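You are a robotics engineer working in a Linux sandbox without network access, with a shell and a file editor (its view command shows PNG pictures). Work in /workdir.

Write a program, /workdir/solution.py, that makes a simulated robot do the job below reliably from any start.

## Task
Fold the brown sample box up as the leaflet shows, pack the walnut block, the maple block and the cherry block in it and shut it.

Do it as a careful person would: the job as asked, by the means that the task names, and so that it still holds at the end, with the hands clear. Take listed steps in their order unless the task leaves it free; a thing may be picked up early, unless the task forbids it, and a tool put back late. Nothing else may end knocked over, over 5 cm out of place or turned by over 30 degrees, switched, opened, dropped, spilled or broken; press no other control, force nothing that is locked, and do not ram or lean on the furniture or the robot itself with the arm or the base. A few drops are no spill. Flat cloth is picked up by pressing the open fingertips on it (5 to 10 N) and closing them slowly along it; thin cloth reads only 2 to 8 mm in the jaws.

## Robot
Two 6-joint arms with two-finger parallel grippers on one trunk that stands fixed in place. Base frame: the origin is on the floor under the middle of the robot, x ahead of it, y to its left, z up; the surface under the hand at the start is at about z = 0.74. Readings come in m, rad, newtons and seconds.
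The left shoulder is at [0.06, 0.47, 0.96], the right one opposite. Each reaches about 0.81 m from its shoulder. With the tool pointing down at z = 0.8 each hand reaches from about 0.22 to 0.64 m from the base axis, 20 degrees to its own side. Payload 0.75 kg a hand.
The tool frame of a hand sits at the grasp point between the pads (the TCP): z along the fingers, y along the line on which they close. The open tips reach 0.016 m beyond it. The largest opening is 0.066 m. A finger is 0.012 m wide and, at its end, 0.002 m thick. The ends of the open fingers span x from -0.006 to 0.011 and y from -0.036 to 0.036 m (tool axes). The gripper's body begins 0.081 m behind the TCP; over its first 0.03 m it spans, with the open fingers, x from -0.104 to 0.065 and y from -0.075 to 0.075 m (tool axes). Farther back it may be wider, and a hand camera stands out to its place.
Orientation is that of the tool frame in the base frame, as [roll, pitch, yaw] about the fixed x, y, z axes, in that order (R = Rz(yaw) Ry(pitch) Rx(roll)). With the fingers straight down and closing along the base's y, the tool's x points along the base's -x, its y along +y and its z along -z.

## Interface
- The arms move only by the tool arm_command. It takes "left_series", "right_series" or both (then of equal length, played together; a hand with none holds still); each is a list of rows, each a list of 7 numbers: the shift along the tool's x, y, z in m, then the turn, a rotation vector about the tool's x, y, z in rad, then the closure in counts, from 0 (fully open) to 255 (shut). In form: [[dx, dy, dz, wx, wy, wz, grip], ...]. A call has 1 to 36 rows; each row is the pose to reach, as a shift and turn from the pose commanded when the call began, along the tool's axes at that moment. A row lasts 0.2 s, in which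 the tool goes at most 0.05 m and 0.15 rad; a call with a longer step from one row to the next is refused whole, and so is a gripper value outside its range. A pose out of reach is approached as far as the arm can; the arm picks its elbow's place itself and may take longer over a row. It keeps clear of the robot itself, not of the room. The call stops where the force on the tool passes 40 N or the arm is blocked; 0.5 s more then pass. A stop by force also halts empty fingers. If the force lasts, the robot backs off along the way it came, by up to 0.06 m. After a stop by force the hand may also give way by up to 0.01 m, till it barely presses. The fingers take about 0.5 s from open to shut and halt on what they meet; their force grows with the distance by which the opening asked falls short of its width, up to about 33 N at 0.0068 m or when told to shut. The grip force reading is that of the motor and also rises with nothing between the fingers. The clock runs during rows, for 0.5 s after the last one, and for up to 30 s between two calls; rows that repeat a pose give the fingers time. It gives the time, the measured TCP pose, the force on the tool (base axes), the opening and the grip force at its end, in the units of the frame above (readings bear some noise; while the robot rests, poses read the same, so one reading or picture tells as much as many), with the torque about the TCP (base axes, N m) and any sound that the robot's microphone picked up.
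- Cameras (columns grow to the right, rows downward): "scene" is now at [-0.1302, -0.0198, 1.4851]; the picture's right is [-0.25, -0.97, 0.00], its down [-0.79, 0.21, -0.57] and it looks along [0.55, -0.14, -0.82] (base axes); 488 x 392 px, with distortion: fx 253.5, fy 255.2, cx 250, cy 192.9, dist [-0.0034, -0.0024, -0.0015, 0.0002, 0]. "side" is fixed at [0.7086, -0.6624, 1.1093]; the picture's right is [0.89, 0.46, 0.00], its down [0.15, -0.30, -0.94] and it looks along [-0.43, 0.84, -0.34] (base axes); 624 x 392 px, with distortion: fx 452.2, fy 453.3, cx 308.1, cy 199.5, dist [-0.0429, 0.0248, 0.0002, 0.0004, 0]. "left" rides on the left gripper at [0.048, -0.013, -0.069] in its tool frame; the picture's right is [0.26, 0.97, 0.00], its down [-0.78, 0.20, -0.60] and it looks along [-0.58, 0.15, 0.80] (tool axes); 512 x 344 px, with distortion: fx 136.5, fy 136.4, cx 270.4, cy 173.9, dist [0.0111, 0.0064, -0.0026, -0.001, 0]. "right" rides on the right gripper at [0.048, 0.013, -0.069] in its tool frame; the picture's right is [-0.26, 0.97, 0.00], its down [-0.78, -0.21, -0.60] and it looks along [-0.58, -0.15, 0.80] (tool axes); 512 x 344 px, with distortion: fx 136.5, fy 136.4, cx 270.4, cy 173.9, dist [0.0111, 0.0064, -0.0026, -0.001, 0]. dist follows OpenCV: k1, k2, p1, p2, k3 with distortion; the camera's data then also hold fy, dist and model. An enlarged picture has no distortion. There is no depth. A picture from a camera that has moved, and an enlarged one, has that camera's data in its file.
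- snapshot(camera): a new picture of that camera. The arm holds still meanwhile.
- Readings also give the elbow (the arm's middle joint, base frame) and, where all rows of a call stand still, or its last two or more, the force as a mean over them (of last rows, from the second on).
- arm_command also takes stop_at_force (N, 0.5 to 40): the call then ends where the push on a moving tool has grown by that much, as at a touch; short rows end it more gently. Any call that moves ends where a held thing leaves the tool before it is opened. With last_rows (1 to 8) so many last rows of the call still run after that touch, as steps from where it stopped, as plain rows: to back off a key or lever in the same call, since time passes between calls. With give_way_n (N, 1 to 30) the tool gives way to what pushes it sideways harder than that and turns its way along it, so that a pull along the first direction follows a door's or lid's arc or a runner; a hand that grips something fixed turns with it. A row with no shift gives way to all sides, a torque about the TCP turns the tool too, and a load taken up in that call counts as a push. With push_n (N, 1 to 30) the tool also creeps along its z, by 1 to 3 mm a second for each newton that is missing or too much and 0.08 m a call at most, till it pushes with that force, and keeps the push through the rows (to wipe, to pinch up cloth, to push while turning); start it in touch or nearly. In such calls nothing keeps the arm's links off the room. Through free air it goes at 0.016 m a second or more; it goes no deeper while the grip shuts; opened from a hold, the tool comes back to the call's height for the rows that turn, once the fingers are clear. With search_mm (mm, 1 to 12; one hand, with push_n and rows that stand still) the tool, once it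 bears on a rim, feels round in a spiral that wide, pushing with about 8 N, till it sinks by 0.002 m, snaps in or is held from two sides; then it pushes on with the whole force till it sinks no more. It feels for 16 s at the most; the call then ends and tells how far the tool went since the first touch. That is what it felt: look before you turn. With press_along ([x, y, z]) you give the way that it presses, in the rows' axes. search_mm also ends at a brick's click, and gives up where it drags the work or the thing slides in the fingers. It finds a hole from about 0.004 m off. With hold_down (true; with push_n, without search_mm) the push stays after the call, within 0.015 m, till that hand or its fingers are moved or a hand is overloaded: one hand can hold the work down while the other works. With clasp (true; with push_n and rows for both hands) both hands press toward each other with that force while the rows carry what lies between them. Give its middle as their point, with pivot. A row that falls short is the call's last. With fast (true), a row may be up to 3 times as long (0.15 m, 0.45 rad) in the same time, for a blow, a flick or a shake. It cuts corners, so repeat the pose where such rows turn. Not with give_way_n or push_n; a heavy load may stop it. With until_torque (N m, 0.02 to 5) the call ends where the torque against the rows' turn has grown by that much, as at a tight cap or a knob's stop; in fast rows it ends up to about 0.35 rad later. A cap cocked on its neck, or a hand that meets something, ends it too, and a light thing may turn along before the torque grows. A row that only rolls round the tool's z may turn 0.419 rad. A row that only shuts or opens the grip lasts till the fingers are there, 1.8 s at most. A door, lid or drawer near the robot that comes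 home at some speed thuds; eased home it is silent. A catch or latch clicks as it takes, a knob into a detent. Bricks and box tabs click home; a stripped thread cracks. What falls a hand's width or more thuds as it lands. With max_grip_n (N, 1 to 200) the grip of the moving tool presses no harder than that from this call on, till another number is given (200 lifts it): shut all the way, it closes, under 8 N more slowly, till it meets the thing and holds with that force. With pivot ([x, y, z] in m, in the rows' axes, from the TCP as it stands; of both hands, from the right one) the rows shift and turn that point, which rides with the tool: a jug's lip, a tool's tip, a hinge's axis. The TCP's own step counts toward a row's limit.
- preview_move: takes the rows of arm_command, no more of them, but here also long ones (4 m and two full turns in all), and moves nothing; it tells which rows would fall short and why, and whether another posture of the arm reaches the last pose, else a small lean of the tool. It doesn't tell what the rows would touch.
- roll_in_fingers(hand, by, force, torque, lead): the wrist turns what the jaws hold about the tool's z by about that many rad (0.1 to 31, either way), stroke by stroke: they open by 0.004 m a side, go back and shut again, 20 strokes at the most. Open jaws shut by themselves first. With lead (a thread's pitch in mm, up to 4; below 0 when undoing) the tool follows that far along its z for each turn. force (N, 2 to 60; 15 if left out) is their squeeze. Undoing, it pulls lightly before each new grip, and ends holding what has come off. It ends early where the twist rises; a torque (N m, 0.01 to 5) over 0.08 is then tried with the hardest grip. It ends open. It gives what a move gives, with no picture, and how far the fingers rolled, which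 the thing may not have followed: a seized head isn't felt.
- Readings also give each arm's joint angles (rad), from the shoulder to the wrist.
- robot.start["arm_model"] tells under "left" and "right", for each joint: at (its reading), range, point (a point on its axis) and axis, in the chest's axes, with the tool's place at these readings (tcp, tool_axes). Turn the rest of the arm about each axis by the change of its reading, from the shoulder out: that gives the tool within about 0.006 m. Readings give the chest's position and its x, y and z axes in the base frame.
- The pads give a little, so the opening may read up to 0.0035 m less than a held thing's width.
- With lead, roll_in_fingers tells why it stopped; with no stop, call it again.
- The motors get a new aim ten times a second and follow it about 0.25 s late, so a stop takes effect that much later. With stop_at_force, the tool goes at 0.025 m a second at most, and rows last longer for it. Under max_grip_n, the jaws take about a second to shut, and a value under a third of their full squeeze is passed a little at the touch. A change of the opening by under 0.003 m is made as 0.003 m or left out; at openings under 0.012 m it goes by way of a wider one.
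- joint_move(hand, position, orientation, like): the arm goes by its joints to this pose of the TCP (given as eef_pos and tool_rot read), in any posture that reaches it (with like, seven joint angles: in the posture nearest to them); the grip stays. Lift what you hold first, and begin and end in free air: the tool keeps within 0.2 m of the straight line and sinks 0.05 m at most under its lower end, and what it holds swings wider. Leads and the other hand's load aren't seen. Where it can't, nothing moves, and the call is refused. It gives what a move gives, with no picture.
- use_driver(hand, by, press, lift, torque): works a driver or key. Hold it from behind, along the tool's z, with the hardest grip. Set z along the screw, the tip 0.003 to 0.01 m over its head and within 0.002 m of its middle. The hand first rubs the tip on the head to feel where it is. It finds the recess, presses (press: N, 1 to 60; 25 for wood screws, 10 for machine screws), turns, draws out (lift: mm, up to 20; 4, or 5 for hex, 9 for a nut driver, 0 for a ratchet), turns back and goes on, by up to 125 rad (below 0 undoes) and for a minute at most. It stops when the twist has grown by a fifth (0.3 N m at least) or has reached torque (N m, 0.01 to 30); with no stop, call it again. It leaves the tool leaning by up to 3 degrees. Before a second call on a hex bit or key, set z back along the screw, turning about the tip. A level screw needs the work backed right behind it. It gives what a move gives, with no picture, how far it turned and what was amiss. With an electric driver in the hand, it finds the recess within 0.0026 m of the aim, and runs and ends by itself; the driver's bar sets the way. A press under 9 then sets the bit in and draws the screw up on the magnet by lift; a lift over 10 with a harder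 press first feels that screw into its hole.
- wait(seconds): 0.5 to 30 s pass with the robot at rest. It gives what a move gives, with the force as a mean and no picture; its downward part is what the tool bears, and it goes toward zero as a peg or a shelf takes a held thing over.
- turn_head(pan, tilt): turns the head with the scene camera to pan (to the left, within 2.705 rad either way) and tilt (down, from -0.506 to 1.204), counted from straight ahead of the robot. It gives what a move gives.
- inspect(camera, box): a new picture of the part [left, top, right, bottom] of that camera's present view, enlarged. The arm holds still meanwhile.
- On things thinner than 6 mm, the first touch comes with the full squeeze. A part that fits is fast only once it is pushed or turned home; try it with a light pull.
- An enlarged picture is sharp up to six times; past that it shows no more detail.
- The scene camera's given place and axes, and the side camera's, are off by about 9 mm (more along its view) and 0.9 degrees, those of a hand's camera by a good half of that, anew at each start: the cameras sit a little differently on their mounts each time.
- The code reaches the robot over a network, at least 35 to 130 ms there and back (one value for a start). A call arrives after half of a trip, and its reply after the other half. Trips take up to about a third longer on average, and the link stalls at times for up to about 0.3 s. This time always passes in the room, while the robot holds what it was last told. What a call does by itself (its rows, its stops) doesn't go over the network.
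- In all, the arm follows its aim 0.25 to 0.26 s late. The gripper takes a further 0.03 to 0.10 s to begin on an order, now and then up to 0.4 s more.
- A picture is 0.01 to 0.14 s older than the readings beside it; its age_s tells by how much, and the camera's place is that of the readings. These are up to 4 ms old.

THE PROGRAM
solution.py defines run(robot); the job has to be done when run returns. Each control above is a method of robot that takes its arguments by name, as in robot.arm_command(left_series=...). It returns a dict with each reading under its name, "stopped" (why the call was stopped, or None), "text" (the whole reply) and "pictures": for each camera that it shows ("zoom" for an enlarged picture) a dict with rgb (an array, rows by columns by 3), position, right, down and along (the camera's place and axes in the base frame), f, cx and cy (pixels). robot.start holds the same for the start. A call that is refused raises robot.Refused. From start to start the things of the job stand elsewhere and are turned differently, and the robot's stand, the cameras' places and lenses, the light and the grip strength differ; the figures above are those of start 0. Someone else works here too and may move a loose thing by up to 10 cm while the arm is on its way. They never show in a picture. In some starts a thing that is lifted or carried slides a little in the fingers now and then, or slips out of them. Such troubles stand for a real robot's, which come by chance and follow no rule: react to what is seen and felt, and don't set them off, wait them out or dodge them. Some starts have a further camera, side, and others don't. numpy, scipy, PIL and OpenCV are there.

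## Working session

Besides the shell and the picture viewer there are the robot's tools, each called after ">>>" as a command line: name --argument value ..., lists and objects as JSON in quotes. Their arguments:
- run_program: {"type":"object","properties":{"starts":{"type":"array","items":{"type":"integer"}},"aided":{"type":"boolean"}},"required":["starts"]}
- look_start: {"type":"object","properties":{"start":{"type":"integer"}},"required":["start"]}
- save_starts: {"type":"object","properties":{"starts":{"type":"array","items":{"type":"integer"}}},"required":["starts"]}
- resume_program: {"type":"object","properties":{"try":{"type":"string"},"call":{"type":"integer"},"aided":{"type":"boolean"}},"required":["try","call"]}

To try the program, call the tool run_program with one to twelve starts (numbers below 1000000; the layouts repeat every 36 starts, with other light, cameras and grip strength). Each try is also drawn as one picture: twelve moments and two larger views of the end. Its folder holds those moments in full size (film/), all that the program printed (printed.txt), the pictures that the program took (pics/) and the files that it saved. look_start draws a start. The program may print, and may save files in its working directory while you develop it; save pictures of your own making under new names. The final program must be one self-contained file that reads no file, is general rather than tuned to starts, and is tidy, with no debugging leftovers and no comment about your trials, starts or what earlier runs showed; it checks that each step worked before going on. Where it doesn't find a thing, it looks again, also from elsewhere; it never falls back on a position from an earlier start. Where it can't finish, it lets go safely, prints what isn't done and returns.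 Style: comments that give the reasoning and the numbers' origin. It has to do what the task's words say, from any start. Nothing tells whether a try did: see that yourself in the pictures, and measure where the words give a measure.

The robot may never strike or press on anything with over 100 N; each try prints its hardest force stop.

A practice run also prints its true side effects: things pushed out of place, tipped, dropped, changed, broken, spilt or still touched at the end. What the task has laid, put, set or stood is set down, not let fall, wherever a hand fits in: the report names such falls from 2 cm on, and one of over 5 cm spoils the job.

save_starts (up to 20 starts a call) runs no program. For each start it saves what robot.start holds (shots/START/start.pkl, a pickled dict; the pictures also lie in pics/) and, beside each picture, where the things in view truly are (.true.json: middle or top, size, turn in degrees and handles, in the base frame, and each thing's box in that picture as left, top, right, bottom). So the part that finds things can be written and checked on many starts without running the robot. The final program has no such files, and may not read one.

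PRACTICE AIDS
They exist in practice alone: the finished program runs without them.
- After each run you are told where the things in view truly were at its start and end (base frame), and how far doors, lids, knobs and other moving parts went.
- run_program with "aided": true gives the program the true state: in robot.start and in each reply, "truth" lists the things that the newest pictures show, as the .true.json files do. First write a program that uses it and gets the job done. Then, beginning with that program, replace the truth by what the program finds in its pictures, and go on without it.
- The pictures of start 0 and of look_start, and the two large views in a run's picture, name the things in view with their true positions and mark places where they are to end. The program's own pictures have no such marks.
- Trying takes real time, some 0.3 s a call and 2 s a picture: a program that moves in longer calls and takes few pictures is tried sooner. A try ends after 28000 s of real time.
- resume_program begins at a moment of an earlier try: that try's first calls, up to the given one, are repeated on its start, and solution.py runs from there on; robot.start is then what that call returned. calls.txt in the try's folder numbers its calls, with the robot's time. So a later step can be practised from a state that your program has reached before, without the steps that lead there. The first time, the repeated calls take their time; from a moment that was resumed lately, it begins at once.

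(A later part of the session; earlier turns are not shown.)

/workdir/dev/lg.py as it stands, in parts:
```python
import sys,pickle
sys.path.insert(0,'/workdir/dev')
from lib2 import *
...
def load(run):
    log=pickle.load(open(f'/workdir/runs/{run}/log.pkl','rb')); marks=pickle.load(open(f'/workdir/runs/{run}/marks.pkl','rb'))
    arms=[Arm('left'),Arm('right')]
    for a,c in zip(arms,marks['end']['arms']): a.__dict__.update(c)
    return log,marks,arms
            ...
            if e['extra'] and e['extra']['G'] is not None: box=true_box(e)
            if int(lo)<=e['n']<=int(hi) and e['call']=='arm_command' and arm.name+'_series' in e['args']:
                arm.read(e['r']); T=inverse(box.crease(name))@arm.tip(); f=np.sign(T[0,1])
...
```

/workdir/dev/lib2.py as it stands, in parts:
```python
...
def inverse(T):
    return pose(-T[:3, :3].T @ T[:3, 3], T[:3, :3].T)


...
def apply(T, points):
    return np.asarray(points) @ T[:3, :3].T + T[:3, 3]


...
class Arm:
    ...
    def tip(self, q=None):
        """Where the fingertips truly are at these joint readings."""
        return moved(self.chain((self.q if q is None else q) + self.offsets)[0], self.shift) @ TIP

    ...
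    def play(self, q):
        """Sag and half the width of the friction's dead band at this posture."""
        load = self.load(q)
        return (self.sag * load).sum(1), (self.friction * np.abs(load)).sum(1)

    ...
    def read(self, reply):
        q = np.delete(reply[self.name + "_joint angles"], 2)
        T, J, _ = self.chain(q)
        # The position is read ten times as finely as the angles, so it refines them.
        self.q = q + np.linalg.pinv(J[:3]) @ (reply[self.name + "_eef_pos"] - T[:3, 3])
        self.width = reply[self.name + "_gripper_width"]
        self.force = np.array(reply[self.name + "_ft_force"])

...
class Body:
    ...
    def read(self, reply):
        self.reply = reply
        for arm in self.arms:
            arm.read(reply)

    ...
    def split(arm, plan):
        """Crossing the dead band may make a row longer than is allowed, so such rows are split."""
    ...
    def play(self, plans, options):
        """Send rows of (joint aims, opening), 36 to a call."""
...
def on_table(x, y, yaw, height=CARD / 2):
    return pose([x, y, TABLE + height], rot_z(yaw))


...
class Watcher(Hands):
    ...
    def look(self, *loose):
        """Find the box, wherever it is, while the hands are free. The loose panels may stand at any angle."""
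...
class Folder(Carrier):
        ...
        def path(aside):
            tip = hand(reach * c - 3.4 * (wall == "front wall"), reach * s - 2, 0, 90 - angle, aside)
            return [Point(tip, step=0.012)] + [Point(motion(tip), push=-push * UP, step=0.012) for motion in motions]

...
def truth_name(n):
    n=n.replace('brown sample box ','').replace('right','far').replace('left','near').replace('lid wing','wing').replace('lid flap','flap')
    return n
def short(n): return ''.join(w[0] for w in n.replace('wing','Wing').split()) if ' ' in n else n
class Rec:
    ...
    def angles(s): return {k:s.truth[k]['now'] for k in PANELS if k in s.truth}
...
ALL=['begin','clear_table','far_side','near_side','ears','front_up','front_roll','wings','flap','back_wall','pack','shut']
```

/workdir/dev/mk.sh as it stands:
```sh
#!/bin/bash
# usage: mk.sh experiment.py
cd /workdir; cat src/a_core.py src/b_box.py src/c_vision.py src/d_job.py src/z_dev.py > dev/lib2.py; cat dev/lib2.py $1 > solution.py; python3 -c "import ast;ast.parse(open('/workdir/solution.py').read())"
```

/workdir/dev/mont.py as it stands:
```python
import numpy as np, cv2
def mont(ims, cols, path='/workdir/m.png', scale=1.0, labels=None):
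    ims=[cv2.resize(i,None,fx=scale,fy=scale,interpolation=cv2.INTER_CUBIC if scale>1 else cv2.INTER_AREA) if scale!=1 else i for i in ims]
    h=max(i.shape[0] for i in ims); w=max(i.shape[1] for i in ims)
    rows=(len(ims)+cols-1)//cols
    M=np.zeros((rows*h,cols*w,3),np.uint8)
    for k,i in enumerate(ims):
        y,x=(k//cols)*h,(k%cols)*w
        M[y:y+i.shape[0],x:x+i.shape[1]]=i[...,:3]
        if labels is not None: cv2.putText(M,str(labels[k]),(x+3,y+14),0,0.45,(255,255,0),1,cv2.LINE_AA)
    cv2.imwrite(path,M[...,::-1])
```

```bash
cd /workdir && cat > dev/tw.py <<'E'
# per call: tips in the true box frame, box place and panel angle from each reply's truth
import sys
sys.path.insert(0,'/workdir/dev')
from lg import *
run,sel,names=sys.argv[1:4]; log,marks,arms=load(run); T={}; G=None; lo,hi=map(int,sel.split('-'))
for e in log:
    if e['extra'] and e['extra']['G'] is not None: G=e['extra']['G']
    fresh={truth_name(t['name']):t for t in e['r'].get('truth') or []}; T.update(fresh)
    if not lo<=e['n']<=hi or e['call'] not in('arm_command','wait'): continue
    b=T['brown sample box']; B=G@on_table(*b['centre'][:2],np.radians(b['yaw'])); s=''
    for arm in arms:
        k=arm.name+'_series'
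        if k in e['args']:
            arm.read(e['r']); s+=' %s%d %s w%.0f F%s'%(arm.name[0],len(e['args'][k]),(apply(inverse(B),arm.tip()[:3,3])*1e3+[0,0,1.5]).round(0),arm.width*1e3,arm.force.round(0))
    print(e['n'],b['centre'][:2],b['yaw'],'t%g'%b.get('tilt',0),' '.join('%s%s%.0f'%(short(n),'' if n in fresh else '?',T[n]['now']) for n in names.split(',')),s.replace('. ',' ').replace('.]',']'),(e['r']['stopped'] or '')[:40])
E
python3 dev/tw.py 045_start0 355-393 "near wing,lid,back wall" | grep -v "l[0-9]* .* r[0-9]* "; echo;  python3 dev/tw.py 045_start4 378-392 "near wing,lid,back wall"
```

```text
355 [0.39, -0.105] 0.0 t0 nW8 lid0 bw-0  r16 [ 20 165  91] w0 F[-14 -16   3] 
357 [0.39, -0.105] 0.0 t0 nW8 lid0 bw-0  r8 [ 18 164   4] w0 F[ -9 -10  23] 
359 [0.39, -0.105] 0.0 t0 nW8 lid0 bw-0  l19 [-86 241  91] w66 F[-5 10  2] 
360 [0.39, -0.105] 0.0 t0 nW8 lid0 bw-0  l9 [-88 243   5] w66 F[-0  2 12] 
361 [0.39, -0.105] 0.0 t0 nW8 lid0 bw-0  l6 [-90 242   4] w57 F[-14   8  17] 
362 [0.391, -0.109] -3.0 t0 nW76 lid0 bw-0  l21 [-56 244   4] w45 F[-15   9  11] 
363 [0.391, -0.109] -3.0 t0 nW76 lid0 bw-0  
364 [0.39, -0.108] -4.0 t0 nW60 lid0 bw-0  l6 [-74 242  25] w44 F[  9 -12  -9] 
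365 [0.39, -0.108] -4.0 t0 nW41 lid0 bw-0  l2 [-77 241  27] w66 F[  8 -12  -7] 
366 [0.39, -0.108] -4.0 t0 nW41 lid0 bw-0  l7 [-78 239  90] w66 F[ 0 -0 -9] 
367 [0.389, -0.107] -4.0 t0 nW41 lid0 bw-0  r8 [ 11 168  91] w0 F[11 11 -8] 
370 [0.389, -0.107] -4.0 t0 nW41 lid?0 bw-0  r14 [-81   1  89] w35 F[-6 -9  2] 
372 [0.389, -0.107] -4.0 t0 nW41 lid?0 bw-0  r6 [-82  -0  21] w35 F[0 2 5] 
373 [0.387, -0.108] -4.0 t0 nW41 lid?0 bw-0  r5 [-80   0  20] w2 F[0 0 5] 
374 [0.393, -0.103] 0.0 t0 nW41 lid?0 bw-0  r1 [-80  -0  22] w2 F[ -9 -12   3] 
375 [0.393, -0.103] 0.0 t0 nW41 lid?0 bw-0  r7 [-78   0  57] w34 F[-1  0 -9] 
376 [0.393, -0.103] 0.0 t0 nW41 lid?0 bw-0  r5 [-77   0  92] w34 F[ 1  0 -9] 
379 [0.393, -0.103] 0.0 t0 nW41 lid0 bw-0  r16 [ 23 165  91] w0 F[-14 -16   2] 
381 [0.393, -0.103] 0.0 t0 nW41 lid0 bw-0  r9 [ 21 164   4] w0 F[-1 -6 23] 
383 [0.394, -0.103] 0.0 t0 nW41 lid0 bw-0  l19 [-90 240  92] w66 F[-5 10  3] 
384 [0.394, -0.103] 0.0 t0 nW41 lid0 bw-0  l8 [-91 242  14] w66 F[ 1 -2  5] 
385 [0.394, -0.103] 0.0 t0 nW41 lid0 bw-0  l6 [-82 242  13] w45 F[-7 10  2] 
386 [0.392, -0.101] -1.0 t0 nW172 lid0 bw-0  l17 [-34 240  10] w43 F[-6  6 13] 
387 [0.392, -0.101] -1.0 t0 nW172 lid0 bw-0  
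388 [0.392, -0.101] -1.0 t0 nW104 lid0 bw-0  l6 [-58 239  27] w43 F[ 10 -12  -7] 
389 [0.392, -0.101] -1.0 t0 nW103 lid0 bw-0  l2 [-64 239  27] w66 F[  8 -10  -8] 
390 [0.392, -0.101] -1.0 t0 nW103 lid0 bw-0  l7 [-64 238  91] w66 F[ 0 -0 -9] 
391 [0.392, -0.101] -1.0 t0 nW103 lid0 bw-0  r8 [ 19 164  89] w0 F[ 1  0 -8] 

378 [0.386, -0.116] -1.0 t0 nW8 lid0 bw-0  r16 [ 20 166  90] w0 F[-12 -15   2] 
380 [0.386, -0.116] -1.0 t0 nW8 lid0 bw-0  r9 [ 18 164   4] w0 F[-5 -8 23] 
382 [0.386, -0.116] -1.0 t0 nW8 lid0 bw-0  l19 [-87 242  92] w66 F[-7 12  2] 
383 [0.386, -0.116] -1.0 t0 nW8 lid0 bw-0  l10 [-90 243   4] w66 F[-4  4 11] 
384 [0.387, -0.116] -1.0 t0 nW8 lid0 bw-0  l6 [-90 242   3] w52 F[-10   3  12] 
385 [0.387, -0.117] -3.0 t0 nW158 lid0 bw-0  l21 [-43 240  11] w44 F[-8  5 11] 
386 [0.387, -0.117] -3.0 t0 nW160 lid0 bw-0  
387 [0.387, -0.117] -3.0 t0 nW96 lid0 bw-0  l6 [-67 240  28] w44 F[ 10 -11  -8] 
388 [0.387, -0.117] -3.0 t0 nW96 lid0 bw-0  l2 [-71 241  27] w66 F[ 10 -12  -7] 
389 [0.387, -0.117] -3.0 t0 nW96 lid0 bw-0  l7 [-72 240  91] w66 F[ 0  1 -9] 
390 [0.386, -0.117] -3.0 t0 nW96 lid0 bw-0  r8 [ 12 169  91] w0 F[-1 -0 -8] 
391 [0.386, -0.117] -3.0 t0 nW96 lid0 bw?-0  l19 [-96 507 261] w66 F[12 -4  2] r19 [ -53 -292  260] w0 F[13  4  2] 
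```

```bash
cd /workdir && cat > dev/x2.py <<'E'
def refind(job):
    job.box.angles.update({'back wall':90,'lid':90,'flap':67,'front wall':90,'far wing':101}); job.look('back wall','lid')
def run(robot):
    if robot.start['time']>1: play(robot,[refind,'shut'],('045_start1','end'))
    else: play(robot,ALL,quiet=True)
E
dev/mk.sh dev/x2.py; tail -3 runs/045_start1/calls.txt
```

```text
591 1290.2 s arm_command
592 1293.8 s arm_command
593 1293.9 s inspect
```

>>> run_program --starts '[2,3,5,6,7,8,9,10]' --aided true

```text
start 2: the program ran to its end; ended at 1235 s after 579 calls; force stops 0; side effects: none; picture: runs/046_start2/film.png
truly, at the start (base frame, m): brown sample box middle [0.291, 0.064, 0.741], turned -10.0 degrees; walnut block middle [0.483, 0.154, 0.749], turned 69.0 degrees; brown sample box inside top [0.291, 0.066, 0.743], turned -10.0 degrees; maple block middle [0.591, 0.263, 0.749], turned -83.0 degrees; cherry block middle [0.485, -0.045, 0.749], turned 130.0 degrees; brown sample box front wall middle [0.272, -0.039, 0.741], turned to -0.0 degrees (shut 90.0, open 0.0); brown sample box wall top middle [0.268, -0.064, 0.741], turned to -0.0 degrees (shut 90.0, open 0.0); brown sample box inner wall middle [0.263, -0.089, 0.741], turned to 0.0 degrees (shut 90.0, open 0.0); brown sample box right front ear middle [0.374, -0.06, 0.741], turned to -0.0 degrees (shut 90.0, open 0.0); brown sample box left front ear middle [0.17, -0.022, 0.741], turned to -0.0 degrees (shut 90.0, open 0.0); brown sample box right lid wing middle [0.421, 0.25, 0.741], turned to 0.0 degrees (shut 90.0, open 0.0); brown sample box right side middle [0.394, 0.045, 0.741], turned to 0.0 degrees (shut 90.0, open 0.0); brown sample box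 lid flap middle [0.344, 0.357, 0.741], turned to 0.0 degrees (shut 90.0, open 0.0); brown sample box lid middle [0.327, 0.264, 0.741], turned to 0.0 degrees (shut 90.0, open 0.0); brown sample box left side middle [0.189, 0.083, 0.741], turned to 0.0 degrees (shut 90.0, open 0.0); brown sample box right back ear middle [0.412, 0.148, 0.741], turned to 0.0 degrees (shut 90.0, open 0.0)
truly, at the end (base frame, m): brown sample box middle [0.389, -0.042, 0.741], turned 0.0 degrees; walnut block middle [0.391, 0.015, 0.752], turned -1.0 degrees; brown sample box inside top [0.389, -0.041, 0.743], turned 0.0 degrees; maple block middle [0.391, -0.03, 0.752], turned -180.0 degrees; cherry block middle [0.39, -0.077, 0.752], turned 0.0 degrees; brown sample box wall top middle [0.388, -0.121, 0.787], turned to 87.4 degrees (shut 90.0, open 0.0); brown sample box front wall middle [0.388, -0.124, 0.764], turned to 89.4 degrees (shut 90.0, open 0.0); brown sample box inner wall middle [0.388, -0.117, 0.765], turned to 91.7 degrees (shut 90.0, open 0.0); brown sample box lid flap middle [0.388, -0.113, 0.769], turned to 87.0 degrees (shut 90.0, open 0.0); brown sample box right front ear middle [0.441, -0.121, 0.764], turned to 89.6 degrees (shut 90.0, open 0.0); brown sample box lid middle [0.389, -0.035, 0.787], turned to 92.6 degrees (shut 90.0, open 0.0); brown sample box left lid wing middle [0.316, -0.038, 0.77], turned to 103.0 degrees (shut 90.0, open 0.0); brown sample box left side middle [0.308, -0.042, 0.764], turned to 91.5 degrees (shut 90.0, open 0.0); brown sample box left back ear middle [0.334, 0.036, 0.763], turned to 91.0 degrees (shut 90.0, open 0.0); brown sample box back wall middle [0.389, 0.04, 0.764], turned to 87.3 degrees (shut 90.0, open 0.0)
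truly, parts that move: brown sample box front wall turns from 90 (shut) to 0 (open) degrees: -0 at the start, -0 to 90.6 on the way, 89.4 at the end; brown sample box wall top turns from 90 (shut) to 0 (open) degrees: -0 at the start, -0 to 97.4 on the way, 87.4 at the end; brown sample box inner wall turns from 90 (shut) to 0 (open) degrees: 0 at the start, 0 to 109.3 on the way, 91.7 at the end; brown sample box right front ear turns from 90 (shut) to 0 (open) degrees: -0 at the start, -22.8 to 160.2 on the way, 89.6 at the end; brown sample box left front ear turns from 90 (shut) to 0 (open) degrees: -0 at the start, -27.9 to 165.3 on the way, 89.6 at the end; brown sample box right lid wing turns from 90 (shut) to 0 (open) degrees: 0 at the start, 0 to 172 on the way, 101.2 at the end; brown sample box right side turns from 90 (shut) to 0 (open) degrees: 0 at the start, 0 to 144.1 on the way, 90.8 at the end; brown sample box lid flap turns from 90 (shut) to 0 (open) degrees: 0 at the start, 0 to 129.8 on the way, 87 at the end
real s 1287 calls 579

start 3: the program ran to its end; ended at 1161 s after 542 calls; force stops 0; side effects: none; picture: runs/046_start3/film.png
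truly, at the start (base frame, m): brown sample box middle [0.311, -0.057, 0.741], turned -2.0 degrees; walnut block middle [0.584, 0.267, 0.749], turned -34.0 degrees; brown sample box inside top [0.311, -0.055, 0.743], turned -2.0 degrees; maple block middle [0.503, 0.118, 0.749], turned 54.0 degrees; cherry block middle [0.529, -0.192, 0.749], turned -130.0 degrees; brown sample box front wall middle [0.308, -0.161, 0.741], turned to -0.0 degrees (shut 90.0, open 0.0); brown sample box wall top middle [0.307, -0.187, 0.741], turned to -0.0 degrees (shut 90.0, open 0.0); brown sample box right front ear middle [0.412, -0.167, 0.741], turned to -0.0 degrees (shut 90.0, open 0.0); brown sample box right side middle [0.415, -0.06, 0.741], turned to 0.0 degrees (shut 90.0, open 0.0); brown sample box inner wall middle [0.306, -0.213, 0.741], turned to 0.0 degrees (shut 90.0, open 0.0); brown sample box lid middle [0.317, 0.146, 0.741], turned to 0.0 degrees (shut 90.0, open 0.0); brown sample box back wall middle [0.314, 0.047, 0.741], turned to -0.0 degrees (shut 90.0, open 0.0); brown sample box left front ear middle [0.204, -0.161, 0.741], turned to -0.0 degrees (shut 90.0, open 0.0); brown sample box left side middle [0.207, -0.054, 0.741], turned to 0.0 degrees (shut 90.0, open 0.0); brown sample box right lid wing middle [0.411, 0.146, 0.741], turned to 0.0 degrees (shut 90.0, open 0.0); brown sample box right back ear middle [0.418, 0.044, 0.741], turned to 0.0 degrees (shut 90.0, open 0.0)
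truly, at the end (base frame, m): brown sample box middle [0.388, -0.044, 0.741], turned -1.0 degrees; walnut block middle [0.387, 0.013, 0.752], turned 177.0 degrees; brown sample box inside top [0.388, -0.042, 0.743], turned -1.0 degrees; maple block middle [0.387, -0.029, 0.752], turned 178.0 degrees; cherry block middle [0.386, -0.077, 0.752], turned 179.0 degrees; brown sample box wall top middle [0.386, -0.123, 0.787], turned to 88.7 degrees (shut 90.0, open 0.0); brown sample box left front ear middle [0.334, -0.121, 0.763], turned to 89.6 degrees (shut 90.0, open 0.0); brown sample box front wall middle [0.386, -0.126, 0.764], turned to 89.4 degrees (shut 90.0, open 0.0); brown sample box lid flap middle [0.386, -0.114, 0.771], turned to 87.6 degrees (shut 90.0, open 0.0); brown sample box inner wall middle [0.386, -0.119, 0.764], turned to 90.4 degrees (shut 90.0, open 0.0); brown sample box right front ear middle [0.439, -0.123, 0.763], turned to 89.6 degrees (shut 90.0, open 0.0); brown sample box lid middle [0.388, -0.037, 0.788], turned to 91.7 degrees (shut 90.0, open 0.0); brown sample box left lid wing middle [0.314, -0.039, 0.771], turned to 101.6 degrees (shut 90.0, open 0.0); brown sample box left side middle [0.307, -0.042, 0.764], turned to 91.7 degrees (shut 90.0, open 0.0); brown sample box left back ear middle [0.334, 0.035, 0.763], turned to 90.5 degrees (shut 90.0, open 0.0); brown sample box back wall middle [0.389, 0.039, 0.764], turned to 87.3 degrees (shut 90.0, open 0.0)
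truly, parts that move: brown sample box front wall turns from 90 (shut) to 0 (open) degrees: -0 at the start, -0 to 90.7 on the way, 89.4 at the end; brown sample box wall top turns from 90 (shut) to 0 (open) degrees: -0 at the start, -0 to 97.5 on the way, 88.7 at the end; brown sample box right front ear turns from 90 (shut) to 0 (open) degrees: -0 at the start, -22 to 162.5 on the way, 89.6 at the end; brown sample box right side turns from 90 (shut) to 0 (open) degrees: 0 at the start, 0 to 143.8 on the way, 91.1 at the end; brown sample box inner wall turns from 90 (shut) to 0 (open) degrees: 0 at the start, 0 to 109.5 on the way, 90.4 at the end; brown sample box lid turns from 90 (shut) to 0 (open) degrees: 0 at the start, -2.2 to 91.7 on the way, 91.7 at the end; brown sample box back wall turns from 90 (shut) to 0 (open) degrees: -0 at the start, -2.2 to 90.6 on the way, 87.3 at the end; brown sample box left front ear turns from 90 (shut) to 0 (open) degrees: -0 at the start, -55.4 to 161.7 on the way, 89.6 at the end
real s 1218 calls 542

start 5: the program ran to its end; ended at 1318 s after 594 calls; force stops 0; side effects: none; picture: runs/046_start5/film.png
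truly, at the start (base frame, m): brown sample box middle [0.329, 0.026, 0.741], turned 23.0 degrees; walnut block middle [0.564, 0.159, 0.749], turned -75.0 degrees; brown sample box inside top [0.328, 0.028, 0.743], turned 23.0 degrees; maple block middle [0.552, 0.032, 0.749], turned -17.0 degrees; cherry block middle [0.608, -0.079, 0.749], turned -91.0 degrees; brown sample box left front ear middle [0.276, -0.113, 0.741], turned to -0.0 degrees (shut 90.0, open 0.0); brown sample box inner wall middle [0.391, -0.117, 0.741], turned to 0.0 degrees (shut 90.0, open 0.0); brown sample box wall top middle [0.381, -0.093, 0.741], turned to -0.0 degrees (shut 90.0, open 0.0); brown sample box front wall middle [0.371, -0.069, 0.741], turned to -0.0 degrees (shut 90.0, open 0.0); brown sample box left side middle [0.234, -0.015, 0.741], turned to 0.0 degrees (shut 90.0, open 0.0); brown sample box right front ear middle [0.467, -0.03, 0.741], turned to -0.0 degrees (shut 90.0, open 0.0); brown sample box back wall middle [0.288, 0.122, 0.741], turned to -0.0 degrees (shut 90.0, open 0.0); brown sample box left back ear middle [0.193, 0.08, 0.741], turned to 0.0 degrees (shut 90.0, open 0.0); brown sample box lid middle [0.248, 0.213, 0.741], turned to -0.0 degrees (shut 90.0, open 0.0); brown sample box left lid wing middle [0.161, 0.178, 0.741], turned to 0.0 degrees (shut 90.0, open 0.0); brown sample box right side middle [0.425, 0.068, 0.741], turned to 0.0 degrees (shut 90.0, open 0.0)
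truly, at the end (base frame, m): brown sample box middle [0.39, -0.04, 0.741], turned 0.0 degrees; walnut block middle [0.391, 0.015, 0.752], turned -1.0 degrees; brown sample box inside top [0.39, -0.038, 0.743], turned 0.0 degrees; maple block middle [0.391, -0.028, 0.752], turned 0.0 degrees; cherry block middle [0.39, -0.074, 0.752], turned 180.0 degrees; brown sample box wall top middle [0.389, -0.118, 0.787], turned to 87.4 degrees (shut 90.0, open 0.0); brown sample box left front ear middle [0.337, -0.118, 0.763], turned to 89.6 degrees (shut 90.0, open 0.0); brown sample box front wall middle [0.389, -0.122, 0.764], turned to 89.4 degrees (shut 90.0, open 0.0); brown sample box lid flap middle [0.39, -0.11, 0.773], turned to 88.3 degrees (shut 90.0, open 0.0); brown sample box inner wall middle [0.39, -0.115, 0.765], turned to 91.7 degrees (shut 90.0, open 0.0); brown sample box right front ear middle [0.442, -0.119, 0.763], turned to 89.6 degrees (shut 90.0, open 0.0); brown sample box lid middle [0.39, -0.033, 0.789], turned to 90.9 degrees (shut 90.0, open 0.0); brown sample box left lid wing middle [0.317, -0.036, 0.772], turned to 102.9 degrees (shut 90.0, open 0.0); brown sample box left side middle [0.309, -0.039, 0.764], turned to 91.7 degrees (shut 90.0, open 0.0); brown sample box left back ear middle [0.335, 0.038, 0.763], turned to 91.6 degrees (shut 90.0, open 0.0); brown sample box back wall middle [0.39, 0.043, 0.764], turned to 87.2 degrees (shut 90.0, open 0.0)
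truly, parts that move: brown sample box left front ear turns from 90 (shut) to 0 (open) degrees: -0 at the start, -45 to 162.1 on the way, 89.6 at the end; brown sample box inner wall turns from 90 (shut) to 0 (open) degrees: 0 at the start, 0 to 109.6 on the way, 91.7 at the end; brown sample box wall top turns from 90 (shut) to 0 (open) degrees: -0 at the start, -0 to 98 on the way, 87.4 at the end; brown sample box front wall turns from 90 (shut) to 0 (open) degrees: -0 at the start, -0 to 90.7 on the way, 89.4 at the end; brown sample box left side turns from 90 (shut) to 0 (open) degrees: 0 at the start, 0 to 150.5 on the way, 91.7 at the end; brown sample box right front ear turns from 90 (shut) to 0 (open) degrees: -0 at the start, -23.8 to 162.3 on the way, 89.6 at the end; brown sample box back wall turns from 90 (shut) to 0 (open) degrees: -0 at the start, -1.6 to 90.6 on the way, 87.2 at the end; brown sample box left back ear turns from 90 (shut) to 0 (open) degrees: 0 at the start, -45 to 162.5 on the way, 91.6 at the end
real s 1350 calls 594

start 6: the program ran to its end; ended at 1167 s after 525 calls; force stops 0; side effects: none; picture: runs/046_start6/film.png
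truly, at the start (base frame, m): brown sample box middle [0.304, 0.015, 0.741], turned -20.0 degrees; walnut block middle [0.526, 0.192, 0.749], turned 70.0 degrees; brown sample box inside top [0.305, 0.017, 0.743], turned -20.0 degrees; maple block middle [0.524, 0.056, 0.749], turned -168.0 degrees; cherry block middle [0.576, -0.135, 0.749], turned -18.0 degrees; brown sample box right front ear middle [0.366, -0.121, 0.741], turned to -0.0 degrees (shut 90.0, open 0.0); brown sample box front wall middle [0.269, -0.083, 0.741], turned to -0.0 degrees (shut 90.0, open 0.0); brown sample box wall top middle [0.26, -0.107, 0.741], turned to -0.0 degrees (shut 90.0, open 0.0); brown sample box inner wall middle [0.251, -0.131, 0.741], turned to 0.0 degrees (shut 90.0, open 0.0); brown sample box right side middle [0.402, -0.02, 0.741], turned to 0.0 degrees (shut 90.0, open 0.0); brown sample box lid middle [0.373, 0.206, 0.741], turned to 0.0 degrees (shut 90.0, open 0.0); brown sample box left front ear middle [0.17, -0.05, 0.741], turned to -0.0 degrees (shut 90.0, open 0.0); brown sample box left lid wing middle [0.286, 0.241, 0.741], turned to 0.0 degrees (shut 90.0, open 0.0); brown sample box lid flap middle [0.405, 0.295, 0.741], turned to 0.0 degrees (shut 90.0, open 0.0); brown sample box back wall middle [0.34, 0.113, 0.741], turned to -0.0 degrees (shut 90.0, open 0.0); brown sample box right lid wing middle [0.463, 0.177, 0.741], turned to 0.0 degrees (shut 90.0, open 0.0)
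truly, at the end (base frame, m): brown sample box middle [0.393, -0.045, 0.741], turned 0.0 degrees; walnut block middle [0.394, 0.011, 0.752], turned -2.0 degrees; brown sample box inside top [0.393, -0.043, 0.743], turned 0.0 degrees; maple block middle [0.393, -0.029, 0.752], turned -1.0 degrees; cherry block middle [0.393, -0.077, 0.752], turned 180.0 degrees; brown sample box wall top middle [0.393, -0.124, 0.787], turned to 88.1 degrees (shut 90.0, open 0.0); brown sample box left front ear middle [0.34, -0.123, 0.763], turned to 89.6 degrees (shut 90.0, open 0.0); brown sample box front wall middle [0.393, -0.127, 0.764], turned to 89.4 degrees (shut 90.0, open 0.0); brown sample box lid flap middle [0.393, -0.115, 0.77], turned to 87.4 degrees (shut 90.0, open 0.0); brown sample box inner wall middle [0.393, -0.12, 0.765], turned to 91.0 degrees (shut 90.0, open 0.0); brown sample box right front ear middle [0.445, -0.124, 0.763], turned to 89.6 degrees (shut 90.0, open 0.0); brown sample box lid middle [0.393, -0.038, 0.787], turned to 92.1 degrees (shut 90.0, open 0.0); brown sample box left lid wing middle [0.32, -0.041, 0.77], turned to 101.0 degrees (shut 90.0, open 0.0); brown sample box left side middle [0.312, -0.044, 0.764], turned to 91.5 degrees (shut 90.0, open 0.0); brown sample box left back ear middle [0.338, 0.033, 0.763], turned to 91.7 degrees (shut 90.0, open 0.0); brown sample box back wall middle [0.394, 0.038, 0.764], turned to 87.4 degrees (shut 90.0, open 0.0)
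truly, parts that move: brown sample box right front ear turns from 90 (shut) to 0 (open) degrees: -0 at the start, -24.4 to 163.2 on the way, 89.6 at the end; brown sample box front wall turns from 90 (shut) to 0 (open) degrees: -0 at the start, -0 to 90.7 on the way, 89.4 at the end; brown sample box wall top turns from 90 (shut) to 0 (open) degrees: -0 at the start, -0 to 97.8 on the way, 88.1 at the end; brown sample box inner wall turns from 90 (shut) to 0 (open) degrees: 0 at the start, 0 to 109.9 on the way, 91 at the end; brown sample box right side turns from 90 (shut) to 0 (open) degrees: 0 at the start, 0 to 144.7 on the way, 91.4 at the end; brown sample box lid turns from 90 (shut) to 0 (open) degrees: 0 at the start, -2.3 to 92.1 on the way, 92.1 at the end; brown sample box left front ear turns from 90 (shut) to 0 (open) degrees: -0 at the start, -69.4 to 160.5 on the way, 89.6 at the end; brown sample box left lid wing turns from 90 (shut) to 0 (open) degrees: 0 at the start, 0 to 169.1 on the way, 101 at the end
real s 1213 calls 525

start 7: the program ran to its end; ended at 1242 s after 572 calls; force stops 0; side effects: none; picture: runs/046_start7/film.png
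truly, at the start (base frame, m): brown sample box middle [0.33, 0.088, 0.741], turned 9.0 degrees; walnut block middle [0.491, 0.333, 0.749], turned -2.0 degrees; brown sample box inside top [0.329, 0.09, 0.743], turned 9.0 degrees; maple block middle [0.527, 0.207, 0.749], turned -79.0 degrees; cherry block middle [0.539, 0.007, 0.749], turned -150.0 degrees; brown sample box left front ear middle [0.244, -0.034, 0.741], turned to -0.0 degrees (shut 90.0, open 0.0); brown sample box front wall middle [0.346, -0.015, 0.741], turned to -0.0 degrees (shut 90.0, open 0.0); brown sample box wall top middle [0.35, -0.04, 0.741], turned to -0.0 degrees (shut 90.0, open 0.0); brown sample box inner wall middle [0.355, -0.065, 0.741], turned to 0.0 degrees (shut 90.0, open 0.0); brown sample box left side middle [0.227, 0.072, 0.741], turned to 0.0 degrees (shut 90.0, open 0.0); brown sample box right front ear middle [0.449, -0.001, 0.741], turned to -0.0 degrees (shut 90.0, open 0.0); brown sample box right lid wing middle [0.39, 0.307, 0.741], turned to 0.0 degrees (shut 90.0, open 0.0); brown sample box lid middle [0.297, 0.289, 0.741], turned to 0.0 degrees (shut 90.0, open 0.0); brown sample box right side middle [0.433, 0.105, 0.741], turned to 0.0 degrees (shut 90.0, open 0.0); brown sample box lid flap middle [0.282, 0.382, 0.741], turned to 0.0 degrees (shut 90.0, open 0.0); brown sample box left back ear middle [0.211, 0.174, 0.741], turned to 0.0 degrees (shut 90.0, open 0.0)
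truly, at the end (base frame, m): brown sample box middle [0.384, -0.047, 0.741], turned -1.0 degrees; walnut block middle [0.386, 0.009, 0.752], turned -2.0 degrees; brown sample box inside top [0.384, -0.046, 0.743], turned -1.0 degrees; maple block middle [0.387, -0.032, 0.752], turned -4.0 degrees; cherry block middle [0.384, -0.081, 0.752], turned 179.0 degrees; brown sample box wall top middle [0.383, -0.126, 0.787], turned to 86.8 degrees (shut 90.0, open 0.0); brown sample box left front ear middle [0.331, -0.125, 0.763], turned to 89.6 degrees (shut 90.0, open 0.0); brown sample box front wall middle [0.383, -0.129, 0.764], turned to 89.4 degrees (shut 90.0, open 0.0); brown sample box inner wall middle [0.383, -0.122, 0.765], turned to 92.3 degrees (shut 90.0, open 0.0); brown sample box lid flap middle [0.383, -0.118, 0.768], turned to 86.9 degrees (shut 90.0, open 0.0); brown sample box right front ear middle [0.435, -0.127, 0.763], turned to 89.6 degrees (shut 90.0, open 0.0); brown sample box lid middle [0.384, -0.04, 0.787], turned to 92.6 degrees (shut 90.0, open 0.0); brown sample box left lid wing middle [0.311, -0.042, 0.77], turned to 102.9 degrees (shut 90.0, open 0.0); brown sample box left side middle [0.303, -0.046, 0.764], turned to 91.7 degrees (shut 90.0, open 0.0); brown sample box left back ear middle [0.33, 0.031, 0.763], turned to 91.0 degrees (shut 90.0, open 0.0)
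truly, parts that move: brown sample box left front ear turns from 90 (shut) to 0 (open) degrees: -0 at the start, -61.4 to 164.4 on the way, 89.6 at the end; brown sample box front wall turns from 90 (shut) to 0 (open) degrees: -0 at the start, -0 to 90.7 on the way, 89.4 at the end; brown sample box wall top turns from 90 (shut) to 0 (open) degrees: -0 at the start, -0 to 97.9 on the way, 86.8 at the end; brown sample box inner wall turns from 90 (shut) to 0 (open) degrees: 0 at the start, 0 to 109.3 on the way, 92.3 at the end; brown sample box left side turns from 90 (shut) to 0 (open) degrees: 0 at the start, 0 to 155.3 on the way, 91.7 at the end; brown sample box right front ear turns from 90 (shut) to 0 (open) degrees: -0 at the start, -25 to 160.5 on the way, 89.6 at the end; brown sample box right lid wing turns from 90 (shut) to 0 (open) degrees: 0 at the start, 0 to 172 on the way, 101.1 at the end; brown sample box lid turns from 90 (shut) to 0 (open) degrees: 0 at the start, -2.2 to 92.6 on the way, 92.6 at the end
real s 1301 calls 572

start 8: the program ran to its end; ended at 1195 s after 568 calls; force stops 0; side effects: none; picture: runs/046_start8/film.png
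truly, at the start (base frame, m): brown sample box middle [0.295, -0.061, 0.741], turned 22.0 degrees; walnut block middle [0.485, 0.214, 0.749], turned 110.0 degrees; brown sample box inside top [0.294, -0.059, 0.743], turned 22.0 degrees; maple block middle [0.535, 0.028, 0.749], turned -162.0 degrees; cherry block middle [0.531, -0.069, 0.749], turned 8.0 degrees; brown sample box right lid wing middle [0.303, 0.166, 0.741], turned to 0.0 degrees (shut 90.0, open 0.0); brown sample box right back ear middle [0.352, 0.075, 0.741], turned to 0.0 degrees (shut 90.0, open 0.0); brown sample box lid middle [0.217, 0.127, 0.741], turned to -0.0 degrees (shut 90.0, open 0.0); brown sample box back wall middle [0.255, 0.035, 0.741], turned to -0.0 degrees (shut 90.0, open 0.0); brown sample box left side middle [0.199, -0.101, 0.741], turned to 0.0 degrees (shut 90.0, open 0.0); brown sample box lid flap middle [0.181, 0.214, 0.741], turned to 0.0 degrees (shut 90.0, open 0.0); brown sample box front wall middle [0.335, -0.157, 0.741], turned to -0.0 degrees (shut 90.0, open 0.0); brown sample box wall top middle [0.345, -0.181, 0.741], turned to -0.0 degrees (shut 90.0, open 0.0); brown sample box left front ear middle [0.24, -0.199, 0.741], turned to -0.0 degrees (shut 90.0, open 0.0); brown sample box inner wall middle [0.355, -0.205, 0.741], turned to 0.0 degrees (shut 90.0, open 0.0); brown sample box right side middle [0.391, -0.021, 0.741], turned to 0.0 degrees (shut 90.0, open 0.0)
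truly, at the end (base frame, m): brown sample box middle [0.388, -0.037, 0.741], turned -1.0 degrees; walnut block middle [0.39, 0.021, 0.752], turned 0.0 degrees; brown sample box inside top [0.388, -0.035, 0.743], turned -1.0 degrees; maple block middle [0.388, -0.024, 0.752], turned 179.0 degrees; cherry block middle [0.389, -0.069, 0.752], turned -1.0 degrees; brown sample box wall top middle [0.387, -0.115, 0.787], turned to 87.4 degrees (shut 90.0, open 0.0); brown sample box left front ear middle [0.334, -0.114, 0.763], turned to 89.6 degrees (shut 90.0, open 0.0); brown sample box front wall middle [0.387, -0.119, 0.764], turned to 89.4 degrees (shut 90.0, open 0.0); brown sample box inner wall middle [0.387, -0.112, 0.765], turned to 91.7 degrees (shut 90.0, open 0.0); brown sample box lid flap middle [0.387, -0.107, 0.768], turned to 86.8 degrees (shut 90.0, open 0.0); brown sample box right front ear middle [0.439, -0.116, 0.763], turned to 89.6 degrees (shut 90.0, open 0.0); brown sample box lid middle [0.388, -0.03, 0.786], turned to 92.7 degrees (shut 90.0, open 0.0); brown sample box left lid wing middle [0.315, -0.031, 0.769], turned to 102.9 degrees (shut 90.0, open 0.0); brown sample box left side middle [0.307, -0.035, 0.764], turned to 91.5 degrees (shut 90.0, open 0.0); brown sample box left back ear middle [0.334, 0.041, 0.763], turned to 91.8 degrees (shut 90.0, open 0.0); brown sample box back wall middle [0.39, 0.046, 0.764], turned to 87.4 degrees (shut 90.0, open 0.0)
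truly, parts that move: brown sample box right lid wing turns from 90 (shut) to 0 (open) degrees: 0 at the start, 0 to 172 on the way, 101.2 at the end; brown sample box right back ear turns from 90 (shut) to 0 (open) degrees: 0 at the start, -14.3 to 160.4 on the way, 90.1 at the end; brown sample box lid turns from 90 (shut) to 0 (open) degrees: -0 at the start, -2 to 92.7 on the way, 92.7 at the end; brown sample box back wall turns from 90 (shut) to 0 (open) degrees: -0 at the start, -1.5 to 90.6 on the way, 87.4 at the end; brown sample box left side turns from 90 (shut) to 0 (open) degrees: 0 at the start, 0 to 147.2 on the way, 91.5 at the end; brown sample box lid flap turns from 90 (shut) to 0 (open) degrees: 0 at the start, 0 to 130.3 on the way, 86.8 at the end; brown sample box front wall turns from 90 (shut) to 0 (open) degrees: -0 at the start, -0 to 90.7 on the way, 89.4 at the end; brown sample box wall top turns from 90 (shut) to 0 (open) degrees: -0 at the start, -0 to 97.7 on the way, 87.4 at the end
real s 1260 calls 568

start 9: the program ran to its end; ended at 1189 s after 552 calls; force stops 0; side effects: none; picture: runs/046_start9/film.png
truly, at the start (base frame, m): brown sample box middle [0.314, 0.177, 0.741], turned 17.0 degrees; walnut block middle [0.529, 0.312, 0.749], turned 109.0 degrees; brown sample box inside top [0.314, 0.178, 0.743], turned 17.0 degrees; maple block middle [0.514, 0.168, 0.749], turned -90.0 degrees; cherry block middle [0.512, -0.017, 0.749], turned 89.0 degrees; brown sample box right back ear middle [0.384, 0.306, 0.741], turned to 0.0 degrees (shut 90.0, open 0.0); brown sample box right lid wing middle [0.345, 0.401, 0.741], turned to 0.0 degrees (shut 90.0, open 0.0); brown sample box back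 wall middle [0.284, 0.276, 0.741], turned to -0.0 degrees (shut 90.0, open 0.0); brown sample box inner wall middle [0.359, 0.028, 0.741], turned to 0.0 degrees (shut 90.0, open 0.0); brown sample box wall top middle [0.352, 0.052, 0.741], turned to -0.0 degrees (shut 90.0, open 0.0); brown sample box lid middle [0.256, 0.371, 0.741], turned to 0.0 degrees (shut 90.0, open 0.0); brown sample box right side middle [0.414, 0.207, 0.741], turned to 0.0 degrees (shut 90.0, open 0.0); brown sample box front wall middle [0.344, 0.077, 0.741], turned to -0.0 degrees (shut 90.0, open 0.0); brown sample box left front ear middle [0.245, 0.044, 0.741], turned to -0.0 degrees (shut 90.0, open 0.0); brown sample box right front ear middle [0.444, 0.104, 0.741], turned to -0.0 degrees (shut 90.0, open 0.0); brown sample box lid flap middle [0.228, 0.462, 0.741], turned to 0.0 degrees (shut 90.0, open 0.0)
truly, at the end (base frame, m): brown sample box middle [0.384, -0.046, 0.741], turned 0.0 degrees; walnut block middle [0.385, 0.013, 0.752], turned 0.0 degrees; brown sample box inside top [0.384, -0.044, 0.743], turned 0.0 degrees; maple block middle [0.385, -0.031, 0.752], turned 0.0 degrees; cherry block middle [0.382, -0.077, 0.752], turned -180.0 degrees; brown sample box wall top middle [0.384, -0.124, 0.787], turned to 87.8 degrees (shut 90.0, open 0.0); brown sample box left front ear middle [0.332, -0.124, 0.763], turned to 89.6 degrees (shut 90.0, open 0.0); brown sample box front wall middle [0.384, -0.127, 0.764], turned to 89.4 degrees (shut 90.0, open 0.0); brown sample box lid flap middle [0.384, -0.116, 0.77], turned to 87.4 degrees (shut 90.0, open 0.0); brown sample box inner wall middle [0.384, -0.12, 0.765], turned to 91.3 degrees (shut 90.0, open 0.0); brown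 sample box right front ear middle [0.436, -0.124, 0.763], turned to 89.6 degrees (shut 90.0, open 0.0); brown sample box lid middle [0.384, -0.038, 0.787], turned to 92.0 degrees (shut 90.0, open 0.0); brown sample box left lid wing middle [0.311, -0.042, 0.771], turned to 102.9 degrees (shut 90.0, open 0.0); brown sample box left side middle [0.303, -0.046, 0.764], turned to 91.7 degrees (shut 90.0, open 0.0); brown sample box left back ear middle [0.328, 0.033, 0.763], turned to 89.7 degrees (shut 90.0, open 0.0); brown sample box back wall middle [0.383, 0.037, 0.764], turned to 87.2 degrees (shut 90.0, open 0.0)
truly, parts that move: brown sample box right back ear turns from 90 (shut) to 0 (open) degrees: 0 at the start, -27.9 to 162.5 on the way, 90.9 at the end; brown sample box right lid wing turns from 90 (shut) to 0 (open) degrees: 0 at the start, 0 to 172 on the way, 101.1 at the end; brown sample box back wall turns from 90 (shut) to 0 (open) degrees: -0 at the start, -1.5 to 90.6 on the way, 87.2 at the end; brown sample box inner wall turns from 90 (shut) to 0 (open) degrees: 0 at the start, 0 to 110.2 on the way, 91.3 at the end; brown sample box wall top turns from 90 (shut) to 0 (open) degrees: -0 at the start, -0 to 97.5 on the way, 87.8 at the end; brown sample box lid turns from 90 (shut) to 0 (open) degrees: 0 at the start, -1.4 to 92 on the way, 92 at the end; brown sample box right side turns from 90 (shut) to 0 (open) degrees: 0 at the start, 0 to 146.5 on the way, 91.6 at the end; brown sample box front wall turns from 90 (shut) to 0 (open) degrees: -0 at the start, -0 to 90.7 on the way, 89.4 at the end
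real s 1265 calls 552

start 10: the program ran to its end; ended at 1226 s after 570 calls; force stops 0; side effects: none; picture: runs/046_start10/film.png
truly, at the start (base frame, m): brown sample box middle [0.298, 0.118, 0.741], turned 10.0 degrees; walnut block middle [0.491, 0.189, 0.749], turned 42.0 degrees; brown sample box inside top [0.297, 0.12, 0.743], turned 10.0 degrees; maple block middle [0.522, 0.017, 0.749], turned 81.0 degrees; cherry block middle [0.469, -0.121, 0.749], turned 111.0 degrees; brown sample box right back ear middle [0.381, 0.239, 0.741], turned to 0.0 degrees (shut 90.0, open 0.0); brown sample box right lid wing middle [0.354, 0.338, 0.741], turned to 0.0 degrees (shut 90.0, open 0.0); brown sample box back wall middle [0.279, 0.221, 0.741], turned to -0.0 degrees (shut 90.0, open 0.0); brown sample box right side middle [0.4, 0.137, 0.741], turned to 0.0 degrees (shut 90.0, open 0.0); brown sample box lid middle [0.261, 0.319, 0.741], turned to 0.0 degrees (shut 90.0, open 0.0); brown sample box inner wall middle [0.325, -0.035, 0.741], turned to 0.0 degrees (shut 90.0, open 0.0); brown sample box wall top middle [0.321, -0.01, 0.741], turned to -0.0 degrees (shut 90.0, open 0.0); brown sample box front wall middle [0.316, 0.016, 0.741], turned to -0.0 degrees (shut 90.0, open 0.0); brown sample box left front ear middle [0.214, -0.005, 0.741], turned to -0.0 degrees (shut 90.0, open 0.0); brown sample box left back ear middle [0.177, 0.202, 0.741], turned to 0.0 degrees (shut 90.0, open 0.0); brown sample box right front ear middle [0.419, 0.032, 0.741], turned to -0.0 degrees (shut 90.0, open 0.0)
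truly, at the end (base frame, m): brown sample box middle [0.391, -0.043, 0.741], turned -1.0 degrees; walnut block middle [0.392, 0.014, 0.752], turned -3.0 degrees; brown sample box inside top [0.391, -0.041, 0.743], turned -1.0 degrees; maple block middle [0.393, -0.026, 0.752], turned -2.0 degrees; cherry block middle [0.391, -0.075, 0.752], turned -2.0 degrees; brown sample box wall top middle [0.389, -0.121, 0.787], turned to 87.8 degrees (shut 90.0, open 0.0); brown sample box left front ear middle [0.337, -0.12, 0.763], turned to 89.6 degrees (shut 90.0, open 0.0); brown sample box front wall middle [0.389, -0.125, 0.764], turned to 89.4 degrees (shut 90.0, open 0.0); brown sample box inner wall middle [0.389, -0.117, 0.765], turned to 91.3 degrees (shut 90.0, open 0.0); brown sample box lid flap middle [0.389, -0.113, 0.767], turned to 86.5 degrees (shut 90.0, open 0.0); brown sample box right front ear middle [0.441, -0.122, 0.763], turned to 89.6 degrees (shut 90.0, open 0.0); brown sample box lid middle [0.391, -0.036, 0.786], turned to 93.1 degrees (shut 90.0, open 0.0); brown sample box left side middle [0.31, -0.041, 0.764], turned to 91.7 degrees (shut 90.0, open 0.0); brown sample box left lid wing middle [0.317, -0.037, 0.769], turned to 99.9 degrees (shut 90.0, open 0.0); brown sample box left back ear middle [0.337, 0.037, 0.763], turned to 90.3 degrees (shut 90.0, open 0.0); brown sample box back wall middle [0.392, 0.04, 0.764], turned to 87.4 degrees (shut 90.0, open 0.0)
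truly, parts that move: brown sample box right back ear turns from 90 (shut) to 0 (open) degrees: 0 at the start, -13.2 to 161.4 on the way, 91.3 at the end; brown sample box right lid wing turns from 90 (shut) to 0 (open) degrees: 0 at the start, 0 to 172 on the way, 101.2 at the end; brown sample box back wall turns from 90 (shut) to 0 (open) degrees: -0 at the start, -1.8 to 90.6 on the way, 87.4 at the end; brown sample box right side turns from 90 (shut) to 0 (open) degrees: 0 at the start, 0 to 140.7 on the way, 91.6 at the end; brown sample box lid turns from 90 (shut) to 0 (open) degrees: 0 at the start, -2.7 to 93.1 on the way, 93.1 at the end; brown sample box inner wall turns from 90 (shut) to 0 (open) degrees: 0 at the start, 0 to 108.2 on the way, 91.3 at the end; brown sample box wall top turns from 90 (shut) to 0 (open) degrees: -0 at the start, -0 to 98 on the way, 87.8 at the end; brown sample box front wall turns from 90 (shut) to 0 (open) degrees: -0 at the start, -0 to 90.7 on the way, 89.4 at the end
real s 1265 calls 570
```

>>> resume_program --try "045_start1" --call 593 --aided true

```text
start 1: the program ran to its end; ended at 1376 s after 19 calls; force stops 0; side effects: none; picture: runs/047_start1/film.png
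truly, at the start (base frame, m): brown sample box middle [0.334, -0.082, 0.741], turned 2.0 degrees; walnut block middle [0.494, 0.182, 0.749], turned 78.0 degrees; brown sample box inside top [0.334, -0.081, 0.743], turned 2.0 degrees; maple block middle [0.54, -0.078, 0.749], turned 50.0 degrees; cherry block middle [0.526, -0.229, 0.749], turned 152.0 degrees; brown sample box back wall middle [0.33, 0.022, 0.741], turned to -0.0 degrees (shut 90.0, open 0.0); brown sample box lid middle [0.327, 0.121, 0.741], turned to 0.0 degrees (shut 90.0, open 0.0); brown sample box right back ear middle [0.434, 0.025, 0.741], turned to 0.0 degrees (shut 90.0, open 0.0); brown sample box right lid wing middle [0.421, 0.127, 0.741], turned to 0.0 degrees (shut 90.0, open 0.0); brown sample box left lid wing middle [0.233, 0.121, 0.741], turned to 0.0 degrees (shut 90.0, open 0.0); brown sample box left back ear middle [0.226, 0.018, 0.741], turned to 0.0 degrees (shut 90.0, open 0.0); brown sample box lid flap middle [0.324, 0.215, 0.741], turned to 0.0 degrees (shut 90.0, open 0.0); brown sample box right side middle [0.438, -0.079, 0.741], turned to 0.0 degrees (shut 90.0, open 0.0); brown sample box left side middle [0.23, -0.086, 0.741], turned to 0.0 degrees (shut 90.0, open 0.0); brown sample box front wall middle [0.337, -0.187, 0.741], turned to -0.0 degrees (shut 90.0, open 0.0); brown sample box wall top middle [0.338, -0.212, 0.741], turned to -0.0 degrees (shut 90.0, open 0.0)
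truly, at the end (base frame, m): brown sample box middle [0.383, -0.047, 0.741], turned -1.0 degrees; walnut block middle [0.431, -0.043, 0.752], turned -90.0 degrees; brown sample box inside top [0.383, -0.045, 0.743], turned -1.0 degrees; maple block middle [0.336, -0.044, 0.752], turned -90.0 degrees; cherry block middle [0.383, -0.044, 0.752], turned -91.0 degrees; brown sample box wall top middle [0.382, -0.126, 0.787], turned to 90.0 degrees (shut 90.0, open 0.0); brown sample box left front ear middle [0.33, -0.125, 0.763], turned to 89.6 degrees (shut 90.0, open 0.0); brown sample box front wall middle [0.382, -0.129, 0.764], turned to 89.4 degrees (shut 90.0, open 0.0); brown sample box inner wall middle [0.382, -0.122, 0.764], turned to 89.1 degrees (shut 90.0, open 0.0); brown sample box lid flap middle [0.382, -0.117, 0.768], turned to 86.7 degrees (shut 90.0, open 0.0); brown sample box right front ear middle [0.434, -0.126, 0.763], turned to 89.6 degrees (shut 90.0, open 0.0); brown sample box lid middle [0.383, -0.04, 0.786], turned to 92.8 degrees (shut 90.0, open 0.0); brown sample box left side middle [0.302, -0.046, 0.764], turned to 91.7 degrees (shut 90.0, open 0.0); brown sample box left lid wing middle [0.31, -0.042, 0.77], turned to 102.5 degrees (shut 90.0, open 0.0); brown sample box left back ear middle [0.329, 0.032, 0.763], turned to 89.5 degrees (shut 90.0, open 0.0); brown sample box back wall middle [0.384, 0.036, 0.764], turned to 87.3 degrees (shut 90.0, open 0.0)
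truly, parts that move: brown sample box back wall turns from 90 (shut) to 0 (open) degrees: -0 at the start, -1.3 to 90.7 on the way, 87.3 at the end; brown sample box lid turns from 90 (shut) to 0 (open) degrees: 0 at the start, -1 to 92.8 on the way, 92.8 at the end; brown sample box right back ear turns from 90 (shut) to 0 (open) degrees: 0 at the start, -42.3 to 162.7 on the way, 89.5 at the end; brown sample box right lid wing turns from 90 (shut) to 0 (open) degrees: 0 at the start, 0 to 172 on the way, 100.9 at the end; brown sample box left lid wing turns from 90 (shut) to 0 (open) degrees: 0 at the start, 0 to 172 on the way, 102.5 at the end; brown sample box left back ear turns from 90 (shut) to 0 (open) degrees: 0 at the start, -53.7 to 165.7 on the way, 89.5 at the end; brown sample box lid flap turns from 90 (shut) to 0 (open) degrees: 0 at the start, 0 to 132.2 on the way, 86.7 at the end; brown sample box right side turns from 90 (shut) to 0 (open) degrees: 0 at the start, 0 to 150.2 on the way, 91.7 at the end
resumed /workdir/runs/045_start1/marks.pkl end 0.0056
== refind
    look 594 refind  moved 14 err 1.5 0.0 0.2 bw=45/45 lid=48/48 flap=66/56 cpu 2.9
MARK refind 594 t 1294
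== shut
    look 612 shut  moved 9 err 1.1 -0.1 0.2 bw=87/87 lid=108/93 cpu 2.4
MARK shut 612 t 1375
MARK end 612 t 1375
real s 97 calls 19
```

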